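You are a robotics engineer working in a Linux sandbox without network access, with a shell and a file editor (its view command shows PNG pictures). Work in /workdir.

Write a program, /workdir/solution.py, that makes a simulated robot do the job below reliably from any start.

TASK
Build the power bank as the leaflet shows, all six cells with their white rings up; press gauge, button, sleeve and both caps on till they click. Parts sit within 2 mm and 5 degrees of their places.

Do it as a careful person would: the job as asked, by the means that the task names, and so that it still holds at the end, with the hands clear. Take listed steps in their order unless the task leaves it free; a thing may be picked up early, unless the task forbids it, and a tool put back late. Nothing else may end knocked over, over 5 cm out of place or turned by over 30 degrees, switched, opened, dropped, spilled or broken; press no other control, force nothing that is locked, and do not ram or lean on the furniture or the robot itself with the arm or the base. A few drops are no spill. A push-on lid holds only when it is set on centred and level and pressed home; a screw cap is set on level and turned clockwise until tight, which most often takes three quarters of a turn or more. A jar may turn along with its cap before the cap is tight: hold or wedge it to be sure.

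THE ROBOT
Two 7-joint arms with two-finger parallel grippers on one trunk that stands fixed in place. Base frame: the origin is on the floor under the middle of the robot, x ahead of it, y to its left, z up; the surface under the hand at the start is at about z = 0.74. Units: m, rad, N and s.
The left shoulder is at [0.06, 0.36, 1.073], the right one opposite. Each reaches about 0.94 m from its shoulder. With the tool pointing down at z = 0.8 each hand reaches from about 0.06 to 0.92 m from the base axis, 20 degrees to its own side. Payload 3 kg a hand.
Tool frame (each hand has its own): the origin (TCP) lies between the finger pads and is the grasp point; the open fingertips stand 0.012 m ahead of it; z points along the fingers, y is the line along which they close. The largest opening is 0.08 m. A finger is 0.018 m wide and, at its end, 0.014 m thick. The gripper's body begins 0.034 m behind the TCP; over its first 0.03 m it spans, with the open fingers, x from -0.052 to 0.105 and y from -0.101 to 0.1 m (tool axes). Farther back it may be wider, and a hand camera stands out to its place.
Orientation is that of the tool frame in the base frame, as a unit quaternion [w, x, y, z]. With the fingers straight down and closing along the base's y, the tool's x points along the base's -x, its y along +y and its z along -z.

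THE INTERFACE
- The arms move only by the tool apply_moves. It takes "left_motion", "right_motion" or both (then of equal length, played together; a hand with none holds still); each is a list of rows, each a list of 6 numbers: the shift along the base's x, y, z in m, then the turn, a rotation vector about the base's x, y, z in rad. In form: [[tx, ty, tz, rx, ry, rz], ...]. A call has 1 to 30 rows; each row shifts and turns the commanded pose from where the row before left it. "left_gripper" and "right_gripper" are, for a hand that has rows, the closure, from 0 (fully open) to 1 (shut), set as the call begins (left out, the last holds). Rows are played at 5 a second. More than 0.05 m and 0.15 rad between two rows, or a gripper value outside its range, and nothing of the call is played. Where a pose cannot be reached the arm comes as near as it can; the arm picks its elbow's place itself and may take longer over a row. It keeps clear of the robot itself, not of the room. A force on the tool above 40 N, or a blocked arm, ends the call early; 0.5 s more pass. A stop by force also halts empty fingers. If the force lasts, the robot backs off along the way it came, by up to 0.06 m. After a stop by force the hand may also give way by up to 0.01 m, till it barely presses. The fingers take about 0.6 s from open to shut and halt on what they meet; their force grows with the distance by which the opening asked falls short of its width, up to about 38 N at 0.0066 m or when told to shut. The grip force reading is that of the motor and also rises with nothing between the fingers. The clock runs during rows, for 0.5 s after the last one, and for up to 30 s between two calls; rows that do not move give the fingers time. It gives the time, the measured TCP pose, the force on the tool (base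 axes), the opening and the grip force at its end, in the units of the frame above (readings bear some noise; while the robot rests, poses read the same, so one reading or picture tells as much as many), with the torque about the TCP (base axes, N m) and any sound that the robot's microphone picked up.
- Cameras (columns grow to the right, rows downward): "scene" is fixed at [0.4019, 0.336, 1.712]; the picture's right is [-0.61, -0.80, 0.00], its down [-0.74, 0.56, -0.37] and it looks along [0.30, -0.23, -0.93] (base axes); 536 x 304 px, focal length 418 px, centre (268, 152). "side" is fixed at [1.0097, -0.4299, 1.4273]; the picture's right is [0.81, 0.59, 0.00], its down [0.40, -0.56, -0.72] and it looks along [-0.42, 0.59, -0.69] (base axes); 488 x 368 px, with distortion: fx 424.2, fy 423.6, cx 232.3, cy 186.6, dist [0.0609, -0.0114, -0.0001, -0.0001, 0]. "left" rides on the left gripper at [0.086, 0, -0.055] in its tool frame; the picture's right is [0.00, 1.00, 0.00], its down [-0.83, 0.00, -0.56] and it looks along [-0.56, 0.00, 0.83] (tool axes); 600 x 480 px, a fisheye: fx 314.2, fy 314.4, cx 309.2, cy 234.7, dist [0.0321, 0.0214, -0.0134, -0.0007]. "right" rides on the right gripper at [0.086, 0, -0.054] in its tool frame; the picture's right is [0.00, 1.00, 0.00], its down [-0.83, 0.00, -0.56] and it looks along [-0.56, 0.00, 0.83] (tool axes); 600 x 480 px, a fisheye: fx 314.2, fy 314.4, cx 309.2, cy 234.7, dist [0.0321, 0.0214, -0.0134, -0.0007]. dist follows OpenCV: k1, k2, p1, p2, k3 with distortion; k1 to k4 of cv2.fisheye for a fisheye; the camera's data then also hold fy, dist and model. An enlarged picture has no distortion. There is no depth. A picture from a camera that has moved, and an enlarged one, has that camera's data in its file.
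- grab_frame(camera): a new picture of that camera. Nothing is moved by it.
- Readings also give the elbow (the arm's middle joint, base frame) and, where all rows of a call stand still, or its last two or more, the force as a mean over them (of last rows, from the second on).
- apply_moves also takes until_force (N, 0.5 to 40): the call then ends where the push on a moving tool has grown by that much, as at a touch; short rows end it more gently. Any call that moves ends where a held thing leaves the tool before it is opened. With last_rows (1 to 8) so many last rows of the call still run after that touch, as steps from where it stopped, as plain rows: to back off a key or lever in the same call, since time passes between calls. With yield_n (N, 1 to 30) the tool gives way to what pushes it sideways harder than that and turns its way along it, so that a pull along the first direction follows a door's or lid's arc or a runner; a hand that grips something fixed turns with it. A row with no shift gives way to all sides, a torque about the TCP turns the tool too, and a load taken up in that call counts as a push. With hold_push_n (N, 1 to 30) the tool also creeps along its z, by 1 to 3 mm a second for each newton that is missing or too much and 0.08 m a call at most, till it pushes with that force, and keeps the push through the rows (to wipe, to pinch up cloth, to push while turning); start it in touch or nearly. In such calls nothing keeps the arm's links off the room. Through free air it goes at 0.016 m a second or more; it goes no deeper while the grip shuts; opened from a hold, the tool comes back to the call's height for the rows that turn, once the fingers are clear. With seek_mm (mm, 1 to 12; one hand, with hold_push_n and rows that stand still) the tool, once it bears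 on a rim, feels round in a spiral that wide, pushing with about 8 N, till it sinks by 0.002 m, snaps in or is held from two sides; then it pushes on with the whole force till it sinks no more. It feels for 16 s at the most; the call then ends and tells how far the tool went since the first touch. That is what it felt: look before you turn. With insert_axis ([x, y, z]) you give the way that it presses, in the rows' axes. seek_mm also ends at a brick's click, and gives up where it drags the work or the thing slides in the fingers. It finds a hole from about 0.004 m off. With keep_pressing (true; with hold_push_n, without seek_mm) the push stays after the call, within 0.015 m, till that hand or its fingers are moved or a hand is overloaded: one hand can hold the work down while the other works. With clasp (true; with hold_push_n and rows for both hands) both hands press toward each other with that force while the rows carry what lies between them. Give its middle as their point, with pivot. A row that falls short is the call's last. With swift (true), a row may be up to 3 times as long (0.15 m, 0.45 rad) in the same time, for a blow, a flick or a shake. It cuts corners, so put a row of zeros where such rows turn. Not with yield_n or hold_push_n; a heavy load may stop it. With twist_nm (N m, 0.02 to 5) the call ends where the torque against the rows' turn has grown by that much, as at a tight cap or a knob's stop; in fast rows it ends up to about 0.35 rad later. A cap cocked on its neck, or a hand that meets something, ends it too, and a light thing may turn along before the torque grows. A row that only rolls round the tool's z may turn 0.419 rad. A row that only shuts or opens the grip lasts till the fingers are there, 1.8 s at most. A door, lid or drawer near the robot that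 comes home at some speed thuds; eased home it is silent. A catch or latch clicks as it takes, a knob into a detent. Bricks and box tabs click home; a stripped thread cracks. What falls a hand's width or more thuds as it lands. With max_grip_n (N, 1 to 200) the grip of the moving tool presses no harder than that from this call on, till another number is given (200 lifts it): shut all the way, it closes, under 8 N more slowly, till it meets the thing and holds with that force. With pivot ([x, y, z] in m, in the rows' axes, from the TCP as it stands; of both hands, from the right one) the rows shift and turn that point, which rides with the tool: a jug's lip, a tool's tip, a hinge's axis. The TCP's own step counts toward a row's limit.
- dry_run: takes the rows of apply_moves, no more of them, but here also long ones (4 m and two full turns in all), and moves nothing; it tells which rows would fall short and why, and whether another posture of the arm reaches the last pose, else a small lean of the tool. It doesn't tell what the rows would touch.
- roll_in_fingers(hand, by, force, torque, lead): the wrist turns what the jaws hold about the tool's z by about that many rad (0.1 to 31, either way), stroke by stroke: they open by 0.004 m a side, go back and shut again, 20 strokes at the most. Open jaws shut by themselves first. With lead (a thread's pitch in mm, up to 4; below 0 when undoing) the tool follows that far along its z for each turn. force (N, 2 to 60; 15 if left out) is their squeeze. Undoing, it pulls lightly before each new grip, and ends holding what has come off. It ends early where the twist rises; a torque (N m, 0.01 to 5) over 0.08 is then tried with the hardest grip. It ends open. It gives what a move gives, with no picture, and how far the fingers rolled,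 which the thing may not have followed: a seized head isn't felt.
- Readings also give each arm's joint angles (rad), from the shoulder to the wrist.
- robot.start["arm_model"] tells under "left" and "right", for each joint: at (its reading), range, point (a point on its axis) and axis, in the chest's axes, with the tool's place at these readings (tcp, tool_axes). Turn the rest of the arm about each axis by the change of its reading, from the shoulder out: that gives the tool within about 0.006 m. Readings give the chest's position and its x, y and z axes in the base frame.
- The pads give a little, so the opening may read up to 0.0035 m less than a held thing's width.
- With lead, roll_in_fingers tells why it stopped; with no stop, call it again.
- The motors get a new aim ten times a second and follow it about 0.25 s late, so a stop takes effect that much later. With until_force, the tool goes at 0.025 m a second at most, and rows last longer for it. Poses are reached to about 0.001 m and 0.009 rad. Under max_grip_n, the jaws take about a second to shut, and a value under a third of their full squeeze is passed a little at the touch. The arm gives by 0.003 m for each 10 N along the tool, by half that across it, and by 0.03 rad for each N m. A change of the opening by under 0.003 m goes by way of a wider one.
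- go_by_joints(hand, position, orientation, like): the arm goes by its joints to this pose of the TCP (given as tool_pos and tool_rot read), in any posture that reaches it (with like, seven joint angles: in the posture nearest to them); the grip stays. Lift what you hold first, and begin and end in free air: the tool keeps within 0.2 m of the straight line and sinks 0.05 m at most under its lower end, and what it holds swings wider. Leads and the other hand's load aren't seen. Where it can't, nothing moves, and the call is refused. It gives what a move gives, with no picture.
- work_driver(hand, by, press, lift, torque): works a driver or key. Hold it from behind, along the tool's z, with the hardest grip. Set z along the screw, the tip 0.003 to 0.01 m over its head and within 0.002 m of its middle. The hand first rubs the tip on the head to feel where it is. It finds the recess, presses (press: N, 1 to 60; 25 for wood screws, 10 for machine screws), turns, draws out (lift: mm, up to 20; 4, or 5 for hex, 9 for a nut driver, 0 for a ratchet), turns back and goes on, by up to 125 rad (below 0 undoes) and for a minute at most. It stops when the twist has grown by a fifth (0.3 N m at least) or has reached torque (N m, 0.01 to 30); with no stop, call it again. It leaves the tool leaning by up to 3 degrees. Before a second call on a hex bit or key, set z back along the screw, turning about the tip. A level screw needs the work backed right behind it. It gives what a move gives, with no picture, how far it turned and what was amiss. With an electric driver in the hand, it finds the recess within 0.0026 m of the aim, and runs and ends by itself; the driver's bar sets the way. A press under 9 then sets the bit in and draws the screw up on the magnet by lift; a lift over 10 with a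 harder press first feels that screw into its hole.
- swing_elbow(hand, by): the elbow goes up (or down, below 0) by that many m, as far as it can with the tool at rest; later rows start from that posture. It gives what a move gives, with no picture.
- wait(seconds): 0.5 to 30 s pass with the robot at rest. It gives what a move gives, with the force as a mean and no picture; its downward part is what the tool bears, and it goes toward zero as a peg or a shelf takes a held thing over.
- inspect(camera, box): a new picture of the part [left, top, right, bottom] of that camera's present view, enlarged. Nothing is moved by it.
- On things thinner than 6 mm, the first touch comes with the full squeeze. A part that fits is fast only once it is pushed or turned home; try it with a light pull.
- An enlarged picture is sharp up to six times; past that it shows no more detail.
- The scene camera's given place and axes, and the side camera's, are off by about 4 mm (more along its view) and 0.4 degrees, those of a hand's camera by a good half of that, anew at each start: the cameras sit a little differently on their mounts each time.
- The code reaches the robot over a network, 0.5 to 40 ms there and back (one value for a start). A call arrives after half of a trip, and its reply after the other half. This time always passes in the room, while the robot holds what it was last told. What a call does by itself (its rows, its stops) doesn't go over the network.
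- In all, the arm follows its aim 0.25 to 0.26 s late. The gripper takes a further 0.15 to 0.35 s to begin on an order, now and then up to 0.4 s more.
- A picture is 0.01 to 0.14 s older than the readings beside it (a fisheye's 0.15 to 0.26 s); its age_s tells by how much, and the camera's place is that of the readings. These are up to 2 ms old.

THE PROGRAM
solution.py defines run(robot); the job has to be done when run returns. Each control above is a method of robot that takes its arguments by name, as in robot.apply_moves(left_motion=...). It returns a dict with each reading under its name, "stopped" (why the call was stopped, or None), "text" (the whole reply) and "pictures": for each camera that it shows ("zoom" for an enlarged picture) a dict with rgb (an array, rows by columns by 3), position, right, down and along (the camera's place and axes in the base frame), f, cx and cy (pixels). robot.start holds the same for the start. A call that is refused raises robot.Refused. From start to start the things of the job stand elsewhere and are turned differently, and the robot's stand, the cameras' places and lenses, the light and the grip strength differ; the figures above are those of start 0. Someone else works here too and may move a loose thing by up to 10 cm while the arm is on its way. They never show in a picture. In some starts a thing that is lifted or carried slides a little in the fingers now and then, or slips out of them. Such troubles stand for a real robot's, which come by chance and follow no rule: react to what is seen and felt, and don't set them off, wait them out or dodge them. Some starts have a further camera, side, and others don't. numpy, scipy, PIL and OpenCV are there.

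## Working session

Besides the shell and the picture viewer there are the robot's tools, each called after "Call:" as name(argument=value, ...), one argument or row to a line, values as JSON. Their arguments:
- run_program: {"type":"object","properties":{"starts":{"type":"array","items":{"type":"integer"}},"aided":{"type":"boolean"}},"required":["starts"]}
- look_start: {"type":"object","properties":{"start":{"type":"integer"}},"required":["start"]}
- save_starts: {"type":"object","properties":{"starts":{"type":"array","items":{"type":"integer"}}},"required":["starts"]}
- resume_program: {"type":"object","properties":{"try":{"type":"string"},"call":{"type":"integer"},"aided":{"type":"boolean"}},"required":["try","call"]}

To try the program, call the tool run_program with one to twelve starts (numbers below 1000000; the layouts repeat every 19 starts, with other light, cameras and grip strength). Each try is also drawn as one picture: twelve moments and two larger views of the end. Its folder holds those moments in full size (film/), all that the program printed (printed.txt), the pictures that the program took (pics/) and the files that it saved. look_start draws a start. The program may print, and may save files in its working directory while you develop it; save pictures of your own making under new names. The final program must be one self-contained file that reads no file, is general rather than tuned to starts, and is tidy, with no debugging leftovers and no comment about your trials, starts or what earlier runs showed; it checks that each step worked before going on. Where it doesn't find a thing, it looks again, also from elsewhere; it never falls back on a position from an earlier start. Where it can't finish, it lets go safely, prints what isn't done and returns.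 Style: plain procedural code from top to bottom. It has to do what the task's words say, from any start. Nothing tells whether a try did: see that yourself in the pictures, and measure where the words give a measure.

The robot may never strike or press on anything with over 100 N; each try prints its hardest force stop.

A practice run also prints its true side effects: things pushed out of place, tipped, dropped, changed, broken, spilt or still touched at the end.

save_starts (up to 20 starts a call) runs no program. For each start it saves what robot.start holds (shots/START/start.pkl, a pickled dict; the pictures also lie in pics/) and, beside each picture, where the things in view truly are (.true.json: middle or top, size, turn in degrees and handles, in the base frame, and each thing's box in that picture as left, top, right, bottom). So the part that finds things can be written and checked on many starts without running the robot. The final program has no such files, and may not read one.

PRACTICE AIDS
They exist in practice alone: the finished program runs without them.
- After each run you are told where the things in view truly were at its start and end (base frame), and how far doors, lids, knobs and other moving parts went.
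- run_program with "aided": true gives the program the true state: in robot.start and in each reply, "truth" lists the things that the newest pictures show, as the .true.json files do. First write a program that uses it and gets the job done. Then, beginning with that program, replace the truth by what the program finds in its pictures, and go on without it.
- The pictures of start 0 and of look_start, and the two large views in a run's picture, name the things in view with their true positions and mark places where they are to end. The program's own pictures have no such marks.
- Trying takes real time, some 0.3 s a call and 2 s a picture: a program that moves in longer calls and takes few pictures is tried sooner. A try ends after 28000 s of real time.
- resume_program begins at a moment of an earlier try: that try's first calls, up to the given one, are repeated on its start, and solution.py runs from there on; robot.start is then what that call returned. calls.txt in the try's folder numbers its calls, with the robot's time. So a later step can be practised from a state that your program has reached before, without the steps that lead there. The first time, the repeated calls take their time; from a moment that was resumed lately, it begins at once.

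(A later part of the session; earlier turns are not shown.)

```bash
cd /workdir; python3 -c "
import json,pickle
for i in range(19):
    s=pickle.load(open(f'shots/{i}/start.pkl','rb'))
    P=s['pictures']
    print('== start',i, s['left_tool_pos'], s['right_tool_pos'], s['chest position'], 'side' in P, P['scene']['position'], P['scene']['rgb'].shape, P['scene']['f'],P['scene'].get('model'), P['left']['rgb'].shape, P['left']['f'], P['left'].get('model'))
    seen={}
    for c in ['scene','left','right','side']:
        try: t=json.load(open(f'shots/{i}/pics/000_{c}.true.json'))
        except: continue
        for th in t['things']:
            seen[(th['name'],tuple(th['centre']))]=th
    for k,th in sorted(seen.items()):
        print('  ',th['name'][:14].ljust(14),*th['centre'],int(th['yaw']),th['tilt'],*th['foot_top_z'],{a:b for a,b in th.items() if a not in ('name','centre','size','yaw','tilt','foot_top_z','box')} or '')
"
```

```text
== start 0 [0.4783, 0.3177, 0.9905] [0.6816, -0.1107, 1.0349] [-0.0001, -0.0001, 1.0731] True [0.4019 0.336  1.712 ] (304, 536, 3) 417.6 None (480, 600, 3) 314.2 fisheye
   blue power boa 0.587 -0.125 0.751 158 0 0.745 0.758 
   case foot      0.766 0.156 0.745 -105 0 0.74 0.75 
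   case sleeve    0.816 0.068 0.784 4 6 0.74 0.829 
   charge gauge   0.742 -0.187 0.745 -71 0 0.74 0.75 
   green contact  0.785 0.255 0.755 -90 0 0.754 0.756 
   grey cell spac 0.662 0.203 0.75 123 6 0.74 0.759 
   orange button  0.687 -0.184 0.745 44 0 0.74 0.751 
   red cell space 0.839 0.408 0.753 -96 0 0.745 0.762 
   round cell     0.618 0.431 0.777 89 0 0.745 0.81 
   round cell     0.636 0.134 0.772 -62 0 0.74 0.805 
   round cell     0.678 0.477 0.772 -52 0 0.74 0.805 
   round cell     0.804 0.336 0.777 125 0 0.745 0.81 
   round cell     0.836 0.164 0.772 121 0 0.74 0.805 
   round cell     0.867 0.334 0.769 69 45 0.737 0.801 
   top cap        0.832 -0.111 0.748 77 7 0.739 0.757 
   yellow contact 0.625 0.052 0.755 -90 0 0.754 0.755 
== start 1 [0.3926, 0.3677, 0.999] [0.5107, -0.0817, 1.016] [-0.0001, 0.0, 1.073] True [0.4495 0.3273 1.7656] (304, 536, 3) 391.3 None (480, 600, 3) 314.2 fisheye
   blue power boa 0.705 0.225 0.746 111 0 0.74 0.753 
   case foot      0.61 0.195 0.745 64 0 0.74 0.75 
   case sleeve    0.914 -0.076 0.78 103 0 0.74 0.82 
   charge gauge   0.687 -0.086 0.75 73 0 0.745 0.755 
   green contact  0.785 0.305 0.755 -90 0 0.754 0.756 
   grey cell spac 0.613 0.535 0.746 -130 0 0.74 0.751 
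   orange button  0.718 0.114 0.75 162 0 0.745 0.756 
   red cell space 0.856 0.51 0.751 104 4 0.74 0.762 
   round cell     0.554 0.126 0.772 -89 0 0.74 0.805 
   round cell     0.651 0.29 0.777 54 0 0.745 0.81 
   round cell     0.715 0.303 0.777 80 0 0.745 0.81 
   round cell     0.77 0.55 0.772 -80 0 0.74 0.805 
   round cell     0.773 0.231 0.772 -156 0 0.74 0.805 
   round cell     0.934 0.455 0.772 98 0 0.74 0.805 
   top cap        0.799 0.127 0.749 -18 0 0.745 0.752 
   yellow contact 0.635 0.095 0.755 -90 0 0.754 0.755 
== start 2 [0.462, 0.3454, 1.0068] [0.4075, -0.051, 1.077] [0.0, -0.0001, 1.0729] True [0.3816 0.1631 1.7404] (304, 536, 3) 417.6 None (480, 600, 3) 314.2 fisheye
   blue power boa 0.717 0.229 0.751 -1 0 0.745 0.758 
   case foot      0.779 0.15 0.745 -85 0 0.74 0.75 
   case sleeve    0.734 -0.015 0.785 -32 0 0.745 0.825 
   charge gauge   0.838 -0.106 0.75 170 0 0.745 0.755 
   green contact  0.785 0.255 0.755 -90 0 0.754 0.756 
   grey cell spac 0.785 0.332 0.751 -90 0 0.745 0.756 
   orange button  0.566 -0.016 0.745 91 0 0.74 0.751 
   red cell space 0.771 0.42 0.753 -137 0 0.745 0.761 
   round cell     0.583 0.226 0.777 -101 0 0.745 0.81 
   round cell     0.616 0.478 0.772 15 0 0.74 0.805 
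   round cell     0.655 0.334 0.777 -95 0 0.745 0.81 
   round cell     0.693 0.125 0.772 -117 0 0.74 0.805 
   round cell     0.795 0.492 0.772 33 0 0.74 0.805 
   round cell     0.87 0.287 0.77 -89 40 0.739 0.801 
   top cap        0.704 -0.201 0.744 -78 0 0.74 0.747 
   yellow contact 0.635 0.045 0.755 -90 0 0.754 0.755 
== start 3 [0.4575, 0.3961, 1.0564] [0.6047, -0.0427, 0.9733] [-0.0001, -0.0001, 1.073] True [0.4476 0.3185 1.7627] (304, 536, 3) 417.6 None (480, 600, 3) 314.2 fisheye
   blue power boa 0.788 -0.124 0.76 125 13 0.745 0.775 
   case foot      0.797 0.149 0.745 -100 0 0.74 0.75 
   case sleeve    0.612 0.128 0.78 176 0 0.74 0.82 
   charge gauge   0.724 -0.155 0.748 47 13 0.74 0.756 
   green contact  0.785 0.255 0.755 -90 0 0.754 0.756 
   grey cell spac 0.762 0.465 0.749 -174 5 0.74 0.758 
   orange button  0.55 -0.044 0.745 123 0 0.74 0.751 
   red cell space 0.585 0.481 0.751 -146 4 0.74 0.762 
   round cell     0.553 0.34 0.772 -92 0 0.74 0.805 
   round cell     0.557 0.239 0.772 45 0 0.74 0.805 
   round cell     0.606 0.198 0.772 -43 0 0.74 0.805 
   round cell     0.684 0.154 0.772 -135 0 0.74 0.805 
   round cell     0.707 0.495 0.772 -25 0 0.74 0.805 
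   round cell     0.883 0.452 0.772 -125 0 0.74 0.805 
   top cap        0.62 -0.111 0.749 125 0 0.745 0.752 
   yellow contact 0.635 0.045 0.755 -90 0 0.754 0.755 
== start 4 [0.4059, 0.3743, 1.0707] [0.6092, -0.1306, 0.9738] [0.0002, -0.0001, 1.073] True [0.5111 0.1844 1.7994] (304, 536, 3) 393.1 None (480, 600, 3) 314.2 fisheye
   blue power boa 0.632 -0.116 0.76 11 6 0.75 0.77 
   case foot      0.809 0.166 0.745 -89 0 0.74 0.75 
   case sleeve    0.716 -0.194 0.78 180 0 0.74 0.82 
   charge gauge   0.78 0.016 0.75 -111 0 0.745 0.755 
   green contact  0.785 0.255 0.755 -90 0 0.754 0.756 
   grey cell spac 0.786 0.513 0.746 72 0 0.74 0.751 
   orange button  0.83 -0.087 0.75 -22 0 0.745 0.756 
   red cell space 0.709 0.428 0.753 -120 0 0.745 0.761 
   round cell     0.583 0.507 0.772 124 0 0.74 0.805 
   round cell     0.587 0.291 0.777 -167 0 0.745 0.81 
   round cell     0.648 0.151 0.772 68 0 0.74 0.805 
   round cell     0.723 0.307 0.777 -12 0 0.745 0.81 
   round cell     0.819 0.41 0.777 -74 0 0.745 0.81 
   round cell     0.934 0.398 0.772 -137 0 0.74 0.805 
   top cap        0.595 -0.107 0.747 -133 6 0.74 0.754 
   yellow contact 0.651 0.067 0.755 -92 0 0.754 0.755 
== start 5 [0.4637, 0.3325, 1.0037] [0.6532, -0.1353, 0.9758] [0.0001, 0.0002, 1.0731] True [0.4601 0.2297 1.7523] (304, 536, 3) 417.6 None (480, 600, 3) 314.2 fisheye
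   blue power boa 0.582 0.068 0.756 -130 15 0.74 0.772 
   case foot      0.684 0.165 0.745 -75 0 0.74 0.75 
   case sleeve    0.787 -0.176 0.783 86 6 0.74 0.825 
   charge gauge   0.692 0.105 0.745 166 0 0.74 0.75 
   green contact  0.785 0.255 0.755 -90 0 0.754 0.756 
   grey cell spac 0.754 0.349 0.751 39 0 0.745 0.756 
   orange button  0.596 -0.2 0.745 11 0 0.74 0.751 
   red cell space 0.845 0.41 0.752 0 11 0.74 0.765 
   round cell     0.606 0.164 0.772 -166 0 0.74 0.805 
   round cell     0.64 0.265 0.777 51 0 0.745 0.81 
   round cell     0.72 0.25 0.777 -23 0 0.745 0.81 
   round cell     0.73 0.473 0.772 -17 0 0.74 0.805 
   round cell     0.794 0.175 0.772 -61 0 0.74 0.805 
   round cell     0.808 0.116 0.772 37 0 0.74 0.805 
   top cap        0.765 -0.035 0.749 -123 0 0.745 0.752 
   yellow contact 0.636 0.045 0.755 -90 0 0.754 0.755 
== start 6 [0.5705, 0.3805, 1.0621] [0.5391, -0.1118, 1.0459] [-0.0, 0.0001, 1.0731] True [0.4891 0.1052 1.7349] (304, 536, 3) 417.6 None (480, 600, 3) 314.2 fisheye
   blue power boa 0.635 0.033 0.761 18 0 0.755 0.768 
   case foot      0.758 0.145 0.745 -113 0 0.74 0.75 
   case sleeve    0.862 -0.16 0.783 76 4 0.74 0.826 
   charge gauge   0.856 -0.005 0.746 66 90 0.74 0.752 
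   green contact  0.785 0.255 0.755 -90 0 0.754 0.756 
   grey cell spac 0.785 0.332 0.751 -90 0 0.745 0.756 
   orange button  0.571 -0.076 0.745 -115 0 0.74 0.751 
   red cell space 0.807 0.436 0.753 77 0 0.745 0.761 
   round cell     0.553 0.367 0.772 -81 0 0.74 0.805 
   round cell     0.615 0.168 0.772 -178 0 0.74 0.805 
   round cell     0.683 0.119 0.772 -121 0 0.74 0.805 
   round cell     0.683 0.503 0.772 -15 0 0.74 0.805 
   round cell     0.715 0.485 0.749 174 90 0.738 0.76 
   round cell     0.723 0.345 0.777 140 0 0.745 0.81 
   top cap        0.759 -0.04 0.749 -141 0 0.745 0.752 
   yellow contact 0.635 0.045 0.755 -90 0 0.754 0.755 
== start 7 [0.4666, 0.4831, 0.9776] [0.4806, -0.0661, 0.9898] [0.0, -0.0001, 1.0729] True [0.3348 0.1985 1.8074] (304, 536, 3) 368.9 None (480, 600, 3) 314.2 fisheye
   blue power boa 0.628 0.118 0.756 -47 4 0.747 0.765 
   case foot      0.747 0.168 0.745 -99 0 0.74 0.75 
   case sleeve    0.712 -0.183 0.783 20 4 0.74 0.826 
   charge gauge   0.552 0.1 0.745 -119 0 0.74 0.75 
   green contact  0.785 0.255 0.755 -90 0 0.754 0.756 
   grey cell spac 0.756 0.336 0.751 -145 0 0.745 0.756 
   orange button  0.924 -0.185 0.745 165 0 0.74 0.751 
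   red cell space 0.734 0.504 0.748 91 0 0.74 0.757 
   round cell     0.602 0.475 0.772 -120 0 0.74 0.805 
   round cell     0.605 0.22 0.777 34 0 0.745 0.81 
   round cell     0.665 0.218 0.777 21 0 0.745 0.81 
   round cell     0.724 0.234 0.777 -10 0 0.745 0.81 
   round cell     0.786 0.432 0.777 75 0 0.745 0.81 
   round cell     0.873 0.398 0.772 15 0 0.74 0.805 
   top cap        0.644 0.113 0.747 161 4 0.74 0.754 
   yellow contact 0.635 0.045 0.755 -90 0 0.754 0.755 
== start 8 [0.4576, 0.2819, 0.9952] [0.4826, -0.0502, 1.0251] [-0.0001, -0.0003, 1.073] True [0.4449 0.3722 1.8148] (304, 536, 3) 415.5 None (480, 600, 3) 314.2 fisheye
   blue power boa 0.64 0.143 0.746 -167 0 0.74 0.753 
   case foot      0.806 0.15 0.745 109 0 0.74 0.75 
   case sleeve    0.751 -0.214 0.78 75 0 0.74 0.82 
   charge gauge   0.594 -0.213 0.745 -62 0 0.74 0.75 
   green contact  0.785 0.255 0.755 -90 0 0.754 0.756 
   grey cell spac 0.737 0.323 0.751 -85 0 0.745 0.756 
   orange button  0.584 0.181 0.745 123 0 0.74 0.751 
   red cell space 0.79 0.519 0.748 9 0 0.74 0.757 
   round cell     0.574 0.14 0.772 -155 0 0.74 0.805 
   round cell     0.627 0.51 0.772 19 0 0.74 0.805 
   round cell     0.669 0.435 0.777 19 0 0.745 0.81 
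   round cell     0.696 0.189 0.772 -97 0 0.74 0.805 
   round cell     0.721 0.228 0.777 61 0 0.745 0.81 
   round cell     0.787 0.399 0.777 -69 0 0.745 0.81 
   top cap        0.701 -0.086 0.749 -35 0 0.745 0.752 
   yellow contact 0.622 0.04 0.755 -88 0 0.754 0.755 
== start 9 [0.5933, 0.3667, 1.03] [0.5203, -0.0674, 0.9906] [0.0001, -0.0001, 1.073] True [0.6614 0.028  1.7966] (304, 536, 3) 279.2 None (480, 600, 3) 314.2 fisheye
   blue power boa 0.577 -0.163 0.749 50 7 0.74 0.758 
   case foot      0.78 0.176 0.745 -103 0 0.74 0.75 
   case sleeve    0.734 -0.089 0.785 -134 0 0.745 0.825 
   charge gauge   0.884 -0.116 0.745 49 0 0.74 0.75 
   green contact  0.79 0.27 0.755 -92 0 0.754 0.756 
   grey cell spac 0.773 0.327 0.751 86 0 0.745 0.756 
   orange button  0.699 0.001 0.75 -45 0 0.745 0.756 
   red cell space 0.853 0.431 0.753 -152 8 0.74 0.766 
   round cell     0.552 0.349 0.772 -22 0 0.74 0.805 
   round cell     0.601 0.186 0.772 75 0 0.74 0.805 
   round cell     0.673 0.182 0.772 94 0 0.74 0.805 
   round cell     0.675 0.134 0.772 -129 0 0.74 0.805 
   round cell     0.713 0.5 0.772 6 0 0.74 0.805 
   round cell     0.779 0.424 0.777 79 0 0.745 0.81 
   top cap        0.754 0.069 0.749 -2 0 0.745 0.752 
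   yellow contact 0.635 0.045 0.755 -90 0 0.754 0.755 
== start 10 [0.4017, 0.392, 1.0552] [0.6416, 0.0335, 0.9904] [0.0, 0.0, 1.0729] True [0.792  0.1599 1.786 ] (304, 536, 3) 290.8 None (480, 600, 3) 314.2 fisheye
   blue power boa 0.604 -0.131 0.749 -50 4 0.74 0.758 
   case foot      0.782 0.205 0.745 -18 0 0.74 0.75 
   case sleeve    0.804 0.062 0.785 50 0 0.745 0.825 
   charge gauge   0.691 0.198 0.745 81 0 0.74 0.75 
   green contact  0.785 0.305 0.755 -90 0 0.754 0.756 
   grey cell spac 0.823 0.386 0.751 -2 0 0.745 0.756 
   orange button  0.648 -0.119 0.745 113 0 0.74 0.751 
   red cell space 0.688 0.551 0.748 -113 0 0.74 0.757 
   round cell     0.571 0.52 0.772 135 0 0.74 0.805 
   round cell     0.583 0.428 0.777 -19 0 0.745 0.81 
   round cell     0.622 0.505 0.772 -130 0 0.74 0.805 
   round cell     0.627 0.188 0.772 128 0 0.74 0.805 
   round cell     0.642 0.289 0.777 163 0 0.745 0.81 
   round cell     0.944 0.486 0.772 178 0 0.74 0.805 
   top cap        0.73 -0.128 0.746 9 4 0.74 0.753 
   yellow contact 0.635 0.095 0.755 -90 0 0.754 0.755 
== start 11 [0.5037, 0.3261, 1.0205] [0.5148, -0.127, 1.0499] [-0.0001, 0.0, 1.0731] True [ 0.482  -0.1101  1.7159] (304, 536, 3) 368.1 None (480, 600, 3) 314.2 fisheye
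   blue power boa 0.611 0.199 0.749 -148 4 0.74 0.758 
   case foot      0.71 0.161 0.745 49 0 0.74 0.75 
   case sleeve    0.756 -0.059 0.785 -76 0 0.745 0.825 
   charge gauge   0.753 -0.194 0.745 -45 0 0.74 0.75 
   green contact  0.784 0.269 0.755 -91 0 0.754 0.756 
   grey cell spac 0.6 0.465 0.75 -29 7 0.74 0.761 
   orange button  0.759 -0.135 0.75 -108 0 0.745 0.756 
   red cell space 0.831 0.426 0.753 -112 0 0.745 0.761 
   round cell     0.55 0.297 0.772 177 0 0.74 0.805 
   round cell     0.646 0.361 0.777 -115 0 0.745 0.81 
   round cell     0.678 0.246 0.777 -104 0 0.745 0.81 
   round cell     0.693 0.457 0.777 60 0 0.745 0.81 
   round cell     0.753 0.368 0.777 118 0 0.745 0.81 
   round cell     0.794 0.52 0.772 87 0 0.74 0.805 
   top cap        0.78 0.04 0.749 -90 0 0.745 0.752 
   yellow contact 0.635 0.045 0.755 -90 0 0.754 0.755 
== start 12 [0.4905, 0.3837, 1.0553] [0.6875, -0.127, 0.999] [0.0001, -0.0002, 1.0729] True [0.3738 0.1576 1.8246] (304, 536, 3) 417.6 None (480, 600, 3) 314.2 fisheye
   blue power boa 0.702 -0.04 0.751 139 0 0.745 0.758 
   case foot      0.778 0.15 0.745 -103 0 0.74 0.75 
   case sleeve    0.609 0.136 0.78 -128 0 0.74 0.82 
   charge gauge   0.784 -0.091 0.75 -132 0 0.745 0.755 
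   green contact  0.785 0.255 0.755 -90 0 0.754 0.756 
   grey cell spac 0.8 0.504 0.746 82 0 0.74 0.751 
   orange button  0.568 0.037 0.745 38 0 0.74 0.751 
   red cell space 0.577 0.466 0.751 -35 7 0.74 0.762 
   round cell     0.554 0.319 0.772 55 0 0.74 0.805 
   round cell     0.647 0.231 0.777 57 0 0.745 0.81 
   round cell     0.718 0.241 0.777 -139 0 0.745 0.81 
   round cell     0.767 0.311 0.777 -149 0 0.745 0.81 
   round cell     0.851 0.343 0.772 0 0 0.74 0.805 
   round cell     0.862 0.45 0.772 7 0 0.74 0.805 
   top cap        0.659 -0.207 0.744 -51 0 0.74 0.747 
   yellow contact 0.635 0.045 0.755 -90 0 0.754 0.755 
== start 13 [0.4412, 0.2856, 1.0387] [0.4833, -0.0432, 1.0237] [-0.0, -0.0001, 1.073] True [0.423  0.3025 1.7877] (304, 536, 3) 305.5 None (480, 600, 3) 314.2 fisheye
   blue power boa 0.679 -0.076 0.756 179 9 0.745 0.767 
   case foot      0.784 0.164 0.745 78 0 0.74 0.75 
   case sleeve    0.829 0.011 0.785 -176 0 0.745 0.825 
   charge gauge   0.569 -0.138 0.748 179 13 0.74 0.756 
   green contact  0.785 0.255 0.755 -90 0 0.754 0.756 
   grey cell spac 0.628 0.146 0.746 157 0 0.74 0.751 
   orange button  0.564 0.043 0.745 133 0 0.74 0.751 
   red cell space 0.626 0.493 0.748 -58 0 0.74 0.757 
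   round cell     0.562 0.227 0.772 -21 0 0.74 0.805 
   round cell     0.696 0.132 0.772 -12 0 0.74 0.805 
   round cell     0.701 0.44 0.777 11 0 0.745 0.81 
   round cell     0.778 0.307 0.777 -116 0 0.745 0.81 
   round cell     0.834 0.351 0.777 10 0 0.745 0.81 
   round cell     0.867 0.282 0.769 -12 45 0.738 0.799 
   top cap        0.727 0.062 0.749 -180 0 0.745 0.752 
   yellow contact 0.635 0.045 0.755 -90 0 0.754 0.755 
== start 14 [0.3921, 0.3386, 1.0412] [0.6314, -0.0366, 1.0102] [0.0001, -0.0, 1.0731] True [0.3942 0.3758 1.7686] (304, 536, 3) 417.6 None (480, 600, 3) 314.2 fisheye
   blue power boa 0.808 -0.038 0.758 -131 13 0.745 0.772 
   case foot      0.746 0.221 0.745 -86 0 0.74 0.75 
   case sleeve    0.803 0.059 0.785 103 0 0.745 0.825 
   charge gauge   0.77 0.145 0.748 -87 13 0.74 0.756 
   dust cap       0.636 -0.09 0.753 66 0 0.745 0.762 
   green contact  0.785 0.305 0.755 -90 0 0.754 0.756 
   grey cell spac 0.605 0.533 0.748 -137 4 0.74 0.757 
   red cell space 0.578 0.315 0.753 -3 12 0.74 0.766 
   round cell     0.617 0.18 0.772 -168 0 0.74 0.805 
   round cell     0.695 0.403 0.777 85 0 0.745 0.81 
   round cell     0.754 0.526 0.772 -15 0 0.74 0.805 
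   round cell     0.806 0.554 0.772 -179 0 0.74 0.805 
   round cell     0.819 0.408 0.777 -49 0 0.745 0.81 
   round cell     0.822 0.175 0.772 -9 0 0.74 0.805 
   top cap        0.824 -0.124 0.746 66 5 0.74 0.753 
   yellow contact 0.635 0.095 0.755 -90 0 0.754 0.755 
== start 15 [0.6013, 0.3247, 1.0206] [0.5182, -0.1386, 1.0118] [0.0001, -0.0, 1.0731] True [0.8548 0.163  1.7817] (304, 536, 3) 325.6 None (480, 600, 3) 314.2 fisheye
   blue power boa 0.672 0.125 0.754 -90 13 0.74 0.768 
   case foot      0.634 0.142 0.745 11 0 0.74 0.75 
   case sleeve    0.799 0.075 0.785 179 0 0.745 0.825 
   charge gauge   0.766 -0.178 0.745 -141 0 0.74 0.75 
   green contact  0.785 0.255 0.755 -90 0 0.754 0.756 
   grey cell spac 0.734 0.502 0.746 -153 0 0.74 0.751 
   orange button  0.689 -0.1 0.75 10 0 0.745 0.756 
   red cell space 0.834 0.436 0.753 76 0 0.745 0.762 
   round cell     0.57 0.345 0.772 151 0 0.74 0.805 
   round cell     0.586 0.225 0.777 -96 0 0.745 0.81 
   round cell     0.709 0.184 0.749 -148 90 0.736 0.762 
   round cell     0.712 0.391 0.777 92 0 0.745 0.81 
   round cell     0.78 0.17 0.772 -26 0 0.74 0.805 
   round cell     0.902 0.441 0.772 125 0 0.74 0.805 
   top cap        0.677 -0.203 0.744 -98 0 0.74 0.747 
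   yellow contact 0.635 0.045 0.755 -90 0 0.754 0.755 
== start 16 [0.5575, 0.3523, 1.0742] [0.4826, -0.0516, 1.0345] [-0.0001, 0.0002, 1.0731] True [0.7675 0.0338 1.7983] (304, 536, 3) 356.0 None (480, 600, 3) 314.2 fisheye
   blue power boa 0.75 0.068 0.757 -88 10 0.745 0.77 
   case foot      0.803 0.163 0.745 69 0 0.74 0.75 
   case sleeve    0.666 0.159 0.78 80 0 0.74 0.82 
   charge gauge   0.722 -0.199 0.745 87 0 0.74 0.75 
   green contact  0.785 0.255 0.755 -90 0 0.754 0.756 
   grey cell spac 0.744 0.508 0.746 -170 0 0.74 0.751 
   orange button  0.562 0.028 0.745 146 0 0.74 0.751 
   red cell space 0.921 0.437 0.748 150 0 0.74 0.757 
   round cell     0.624 0.362 0.777 -29 0 0.745 0.81 
   round cell     0.664 0.237 0.777 146 0 0.745 0.81 
   round cell     0.71 0.33 0.777 -21 0 0.745 0.81 
   round cell     0.727 0.389 0.777 104 0 0.745 0.81 
   round cell     0.829 0.31 0.777 -16 0 0.745 0.81 
   round cell     0.873 0.376 0.749 109 90 0.736 0.762 
   top cap        0.739 0.025 0.749 -144 0 0.745 0.752 
   yellow contact 0.635 0.045 0.755 -90 0 0.754 0.755 
== start 17 [0.4241, 0.4482, 1.051] [0.4848, 0.0172, 1.082] [0.0001, -0.0001, 1.073] True [0.4051 0.2738 1.7752] (304, 536, 3) 417.6 None (480, 600, 3) 314.2 fisheye
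   blue power boa 0.648 0.12 0.761 147 2 0.754 0.769 
   case foot      0.731 0.241 0.745 -91 0 0.74 0.75 
   case sleeve    0.593 -0.102 0.78 139 0 0.74 0.82 
   charge gauge   0.813 0.292 0.745 128 0 0.74 0.75 
   green contact  0.797 0.379 0.755 -87 0 0.754 0.756 
   grey cell spac 0.746 0.549 0.751 137 0 0.745 0.756 
   orange button  0.669 0.236 0.745 127 0 0.74 0.751 
   red cell space 0.596 0.576 0.751 -87 8 0.74 0.762 
   round cell     0.601 0.231 0.772 -25 0 0.74 0.805 
   round cell     0.654 0.351 0.777 108 0 0.745 0.81 
   round cell     0.666 0.271 0.772 4 0 0.74 0.805 
   round cell     0.673 0.621 0.772 -89 0 0.74 0.805 
   round cell     0.718 0.338 0.777 -168 0 0.745 0.81 
   round cell     0.772 0.304 0.772 2 0 0.74 0.805 
   top cap        0.778 -0.104 0.744 -90 0 0.74 0.747 
   yellow contact 0.635 0.145 0.755 -90 0 0.754 0.755 
== start 18 [0.376, 0.3726, 1.0092] [0.6551, -0.1141, 1.0509] [0.0001, -0.0, 1.073] True [0.4546 0.1799 1.8129] (304, 536, 3) 348.7 None (480, 600, 3) 314.2 fisheye
   blue power boa 0.624 -0.093 0.751 136 0 0.745 0.758 
   case foot      0.773 0.153 0.745 -111 0 0.74 0.75 
   case sleeve    0.75 -0.162 0.785 -179 7 0.74 0.829 
   charge gauge   0.555 0.016 0.745 -175 0 0.74 0.75 
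   green contact  0.785 0.255 0.755 -90 0 0.754 0.756 
   grey cell spac 0.743 0.33 0.751 -24 0 0.745 0.756 
   orange button  0.686 0.138 0.745 -93 0 0.74 0.751 
   red cell space 0.826 0.44 0.753 -108 0 0.745 0.761 
   round cell     0.562 0.258 0.772 128 0 0.74 0.805 
   round cell     0.62 0.133 0.772 -61 0 0.74 0.805 
   round cell     0.635 0.222 0.777 -122 0 0.745 0.81 
   round cell     0.643 0.263 0.777 -5 0 0.745 0.81 
   round cell     0.703 0.43 0.777 36 0 0.745 0.81 
   round cell     0.716 0.483 0.772 -161 0 0.74 0.805 
   top cap        0.736 0.002 0.749 -129 0 0.745 0.752 
   yellow contact 0.647 0.039 0.755 -93 0 0.754 0.755 
```

```bash
cd /workdir; cat > solution.py <<'EOF'
import numpy as np
def run(robot):
    print([k for k in dir(robot) if not k.startswith('_')])
    r = robot.inspect(camera='scene', box=[155, 5, 255, 70])
    print(r['text']); print({k:(v if k!='rgb' else v.shape) for k,v in r['pictures']['zoom'].items()})
    robot.inspect(camera='scene', box=[250, 5, 350, 70])
    robot.inspect(camera='scene', box=[165, 65, 265, 135])
    robot.inspect(camera='scene', box=[250, 65, 350, 135])
    r=robot.inspect(camera='scene', box=[100, 110, 440, 260])
    print({k:(v if k!='rgb' else v.shape) for k,v in r['pictures']['zoom'].items()})
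    r=robot.inspect(camera='left', box=[200, 200, 400, 400])
    print({k:(v if k!='rgb' else v.shape) for k,v in r['pictures']['zoom'].items()})
    r=robot.inspect(camera='left', box=[250, 250, 300, 290])
    print({k:(v if k!='rgb' else v.shape) for k,v in r['pictures']['zoom'].items()})
    r=robot.apply_moves(left_motion=[[0,0,0.01,0,0,0]])
    print(r['text'], r.keys(), r['pictures'].keys())
    print(r.get('truth'))
EOF
```

```text
(no output)
```

Call:
run_program(
  starts=[2],
  aided=true,
)

```text
start 2: the program ran to its end; ended at 1 s after 8 calls; force stops 0; side effects: none; picture: runs/002_start2/film.png
truly, at the start (base frame, m): case foot middle [0.779, 0.15, 0.745], turned -85.0 degrees; green contact board middle [0.785, 0.255, 0.755], turned -90.0 degrees; grey cell spacer middle [0.785, 0.332, 0.751], turned -90.0 degrees; red cell spacer middle [0.771, 0.42, 0.753], turned -137.0 degrees; round cell middle [0.693, 0.125, 0.772], turned -117.0 degrees; round cell middle [0.616, 0.478, 0.772], turned 15.0 degrees; round cell middle [0.87, 0.287, 0.77], turned -89.0 degrees; round cell middle [0.583, 0.226, 0.777], turned -101.0 degrees; round cell middle [0.795, 0.492, 0.772], turned 33.0 degrees; round cell middle [0.655, 0.334, 0.777], turned -95.0 degrees; yellow contact board middle [0.635, 0.045, 0.755], turned -90.0 degrees; blue power board middle [0.717, 0.229, 0.751], turned -1.0 degrees; charge gauge middle [0.838, -0.106, 0.75], turned 170.0 degrees; orange button middle [0.566, -0.016, 0.745], turned 91.0 degrees; case sleeve middle [0.734, -0.015, 0.785], turned -32.0 degrees; top cap middle [0.704, -0.201, 0.744], turned -78.0 degrees
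truly, at the end (base frame, m): case foot middle [0.779, 0.15, 0.745], turned -85.0 degrees; green contact board middle [0.785, 0.255, 0.755], turned -90.0 degrees; grey cell spacer middle [0.785, 0.332, 0.751], turned -90.0 degrees; red cell spacer middle [0.771, 0.42, 0.753], turned -137.0 degrees; round cell middle [0.693, 0.125, 0.772], turned -117.0 degrees; round cell middle [0.616, 0.478, 0.772], turned 15.0 degrees; round cell middle [0.87, 0.287, 0.77], turned -89.0 degrees; round cell middle [0.583, 0.226, 0.777], turned -101.0 degrees; round cell middle [0.795, 0.492, 0.772], turned 33.0 degrees; round cell middle [0.655, 0.334, 0.777], turned -95.0 degrees; yellow contact board middle [0.635, 0.045, 0.755], turned -90.0 degrees; blue power board middle [0.717, 0.229, 0.751], turned -1.0 degrees; charge gauge middle [0.838, -0.106, 0.75], turned 170.0 degrees; orange button middle [0.566, -0.016, 0.745], turned 91.0 degrees; case sleeve middle [0.734, -0.015, 0.785], turned -32.0 degrees; top cap middle [0.704, -0.201, 0.744], turned -78.0 degrees
nger_gap', 'right_finger_force', 'right_joint angles', 'right_elbow', "left joints allow a turn about the tool's z of", 'chest position', 'chest axes', 'truth', 'pictures']) dict_keys([])
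[{'name': 'case foot', 'centre': [0.779, 0.15, 0.745], 'size': [0.052, 0.073, 0.01], 'yaw': -85.0, 'tilt': 0, 'foot_top_z': [0.74, 0.75]}, {'name': 'green contact board', 'centre': [0.785, 0.255, 0.755], 'size': [0.044, 0.065, 0.002], 'yaw': -90.0, 'tilt': 0, 'foot_top_z': [0.754, 0.756]}, {'name': 'grey cell spacer', 'centre': [0.785, 0.332, 0.751], 'size': [0.044, 0.065, 0.012], 'yaw': -90.0, 'tilt': 0, 'foot_top_z': [0.745, 0.756]}, {'name': 'red cell spacer', 'centre': [0.771, 0.42, 0.753], 'size': [0.044, 0.065, 0.016], 'yaw': -137.0, 'tilt': 0, 'foot_top_z': [0.745, 0.761]}, {'name': 'round cell', 'centre': [0.693, 0.125, 0.772], 'size': [0.018, 0.018, 0.065], 'yaw': -117.0, 'tilt': 0, 'foot_top_z': [0.74, 0.805]}, {'name': 'round cell', 'centre': [0.616, 0.478, 0.772], 'size': [0.018, 0.018, 0.065], 'yaw': 15.0, 'tilt': 0, 'foot_top_z': [0.74, 0.805]}, {'name': 'round cell', 'centre': [0.87, 0.287, 0.77], 'size': [0.018, 0.018, 0.065], 'yaw': -89.0, 'tilt': 40, 'foot_top_z': [0.739, 0.801]}, {'name': 'round cell', 'centre': [0.583, 0.226, 0.777], 'size': [0.018, 0.018, 0.065], 'yaw': -101.0, 'tilt': 0, 'foot_top_z': [0.745, 0.81]}, {'name': 'round cell', 'centre': [0.795, 0.492, 0.772], 'size': [0.018, 0.018, 0.065], 'yaw': 33.0, 'tilt': 0, 'foot_top_z': [0.74, 0.805]}, {'name': 'round cell', 'centre': [0.655, 0.334, 0.777], 'size': [0.018, 0.018, 0.065], 'yaw': -95.0, 'tilt': 0, 'foot_top_z': [0.745, 0.81]}, {'name': 'yellow contact board', 'centre': [0.635, 0.045, 0.755], 'size': [0.043, 0.064, 0.001], 'yaw': -90.0, 'tilt': 0, 'foot_top_z': [0.754, 0.755]}, {'name': 'blue power board', 'centre': [0.717, 0.229, 0.751], 'size': [0.043, 0.064, 0.013], 'yaw': -1.0, 'tilt': 0, 'foot_top_z': [0.745, 0.758]}, {'name': 'charge gauge', 'centre': [0.838, -0.106, 0.75], 'size':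 [0.026, 0.012, 0.01], 'yaw': 170.0, 'tilt': 0, 'foot_top_z': [0.745, 0.755]}, {'name': 'orange button', 'centre': [0.566, -0.016, 0.745], 'size': [0.01, 0.01, 0.011], 'yaw': 91.0, 'tilt': 0, 'foot_top_z': [0.74, 0.751]}, {'name': 'case sleeve', 'centre': [0.734, -0.015, 0.785], 'size': [0.052, 0.073, 0.08], 'yaw': -32.0, 'tilt': 0, 'foot_top_z': [0.745, 0.825]}, {'name': 'top cap', 'centre': [0.704, -0.201, 0.744], 'size': [0.052, 0.073, 0.007], 'yaw': -78.0, 'tilt': 0, 'foot_top_z': [0.74, 0.747]}]
```

```bash
cd /workdir; ls -R runs/002_start2; cat runs/002_start2/printed.txt | cut -c1-1500; cat runs/002_start2/calls.txt
```

```text
runs/002_start2:
calls.txt
film
film.png
pics
printed.txt
solution.py

runs/002_start2/film:
00_0s.png
01_0s.png
02_0s.png
03_0s.png
04_0s.png
05_0s.png
06_1s.png
07_1s.png
08_1s.png
09_1s.png
10_1s.png
11_1s.png

runs/002_start2/pics:
000_left.json
000_left.png
000_right.json
000_right.png
000_scene.json
000_scene.png
000_side.json
000_side.png
001_zoom.json
001_zoom.png
002_zoom.json
002_zoom.png
003_zoom.json
003_zoom.png
004_zoom.json
004_zoom.png
005_zoom.json
005_zoom.png
006_zoom.json
006_zoom.png
007_zoom.json
007_zoom.png
['Refused', 'start']
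4.68 times; it has an f, cx and cy of its own
{'position': array([0.3816, 0.1631, 1.7404]), 'right': array([-0.0656, -0.9978,  0.    ]), 'down': array([-0.9214,  0.0606, -0.3839]), 'along': array([ 0.3831, -0.0252, -0.9234]), 'f': 1953.2, 'cx': 562.6, 'cy': 687.5, 'age_s': 0.096, 'rgb': (304, 536, 3)}
{'position': array([0.3816, 0.1631, 1.7404]), 'right': array([-0.0656, -0.9978,  0.    ]), 'down': array([-0.9214,  0.0606, -0.3839]), 'along': array([ 0.3831, -0.0252, -0.9234]), 'f': 658.4, 'cx': 264.8, 'cy': 100.0, 'age_s': 0.109, 'rgb': (304, 536, 3)}
{'position': array([0.3762, 0.3444, 1.0618]), 'right': array([-8.e-04,  1.e+00, -9.e-04]), 'down': array([0.8268, 0.0011, 0.5626]), 'along': array([ 5.626e-01, -3.000e-04, -8.268e-01]), 'f': 835.2, 'cx': 329.3, 'cy': 98.5, 'age_s': 0.252, 'rgb': (600, 600, 3)}
{'position': array([0.3762, 0.3444, 1.0618]), 'right': array([-8.e-04,  1.e+00, -9.e-04]), 'down': array([0.8268, 0.0011, 0.5626]), 'along': array([ 5.626e-01, -3.000e-04, -8.268e-01]), 'f': 2238.2, 'cx': 547.8, 'cy': 44.3, 'age_s': 0.225, 'rgb': (600, 600, 3)}
time: 1.0
left_tool_pos: [0.4619, 0.3452, 1.0166]
left_tool_rot: [0.0, 0.0, 1.0, 0.0]
left_contact_force: [1.3, -0.2, 0.4]
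left_torque: [-0.01, 0.01, 0.04]
left_finger_gap: 0.0799
left_finger_force: 0.2
left_joint angles: [0.035, -0.374, 0.003, 2.613, 0.002, 0.901, 0.037]
left_elbow: [0.0223, 0.3635, 1.3973]
right_tool_pos: [0.4075, -0.051, 1.077]
right_tool_rot: [0.0, 0.0, 1.0, 0.0]
right_contact_force: [-0.2, 0.3, 0.1]
right_torque: [0.01, 0.0, -0.01]
right_finger_gap: 0.0799
right_finger_force: 0.1
right_joint angles: [0.555, -0.253, 0.162, 2.332, 0.047, 1.061, 0.691]
right_elbow: [0.0513, -0.3503, 1.4012]
left joints allow a turn about the tool's z of: [4.538, -2.793]
chest position: [0.0, -0.0001, 1.0729]
chest axes: [[1.0, 0.0, 0.0], [0.0, 1.0, 0.0], [0.0, 0.0, 1.0]] dict_keys(['stopped', 'text', 'time', 'left_tool_pos', 'left_tool_rot', 'left_contact_force', 'left_torque', 'left_finger_gap', 'left_finger_force', 'left_joint angles', 'left_elbow', 'right_tool_pos', 'right_tool_rot', 'right_contact_force', 'right_torque', 'right_finger_gap', 'right_finger_force', 'right_joint angles', 'right_elbow', "left joints allow a turn about the tool's z of", 'chest position', 'chest axes', 'truth', 'pictures']) dict_keys([])
[{'name': 'case foot', 'centre': [0.779, 0.15, 0.745], 'size': [0.052, 0.073, 0.01], 'yaw': -85.0, 'tilt': 0, 'foot_top_z': [0.74, 0.75]}, {'name': 'green contact board', 'centre': [0.785, 0.255, 0.755], 'size': [0.044, 0.065, 0.002], 'yaw': -90.0, 'tilt': 0, 'foot_top_z': [0.754, 0.756]}, {'name': 'grey cell spacer', 'centre': [0.785, 0.332, 0.751], 'size': [0.044, 0.065, 0.012], 'yaw': -90.0, 'tilt': 0, 'foot_top_z': [0.745, 0.756]}, {'name': 'red cell spacer', 'centre': [0.771, 0.42, 0.753], 'size': [0.044, 0.065, 0.016], 'yaw': -137.0, 'tilt': 0, 'foot_top_z': [0.745, 0.761]}, {'name': 'round cell', 'centre': [0.693, 0.125, 0.772], 'size': [0.018, 0.018, 0.065], 'yaw': -117.0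, 'tilt': 0, 'foot_top_z': [0.74, 0.805]}, {'name': 'round cell', 'centre': [0.616, 0.478, 0.772], 'size': [0.018, 0.018, 0.065], 'yaw': 15.0, 'tilt': 0, 'foot_top_z': [0.74, 0.805]}, {'name': 'round cell', 'centre': [0.87, 0.287, 0.77], 'size': [0.018, 0.018, 0.065], 'yaw': -89.0, 'tilt': 40, 'foot_top_z': [0.739, 0.801]}, {'name': 'round cell', 'centre': [0.583, 0.226, 0.777], 'size': [0.018, 0.018, 0.065], 'yaw': -101.0, 'tilt': 0, 'foot_top_z': [0.745, 0.81]}, {'name': 'round cell', 'centre': [0.795, 0.492, 0.772], 'size': [0.018, 0.018, 0.065], 'yaw': 33.0, 'tilt': 0, 'foot_top_z': [0.74, 0.805]}, {'name': 'round cell', 'centre': [0.655, 0.334, 0.777], 'size': [0.018, 0.018, 0.065], 'yaw': -95.0, 'tilt': 0, 'foot_top_z': [0.745, 0.81]}, {'name': 'yellow contact board', 'centre': [0.635, 0.045, 0.
1 0.1 s inspect
2 0.1 s inspect
3 0.1 s inspect
4 0.2 s inspect
5 0.2 s inspect
6 0.2 s inspect
7 0.2 s inspect
8 1.0 s apply_moves
```

```bash
cd /workdir; python3 -c "
import cv2,numpy as np
ims=[cv2.resize(cv2.imread(f'runs/002_start2/pics/00{i}_zoom.png'),None,fx=1.7,fy=1.7,interpolation=cv2.INTER_CUBIC) for i in (1,2,3,4)]
cv2.imwrite('pics/m.png',np.vstack([np.hstack(ims[i:i+2]) for i in (0,2)]))
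"
```

```text
(no output)
```

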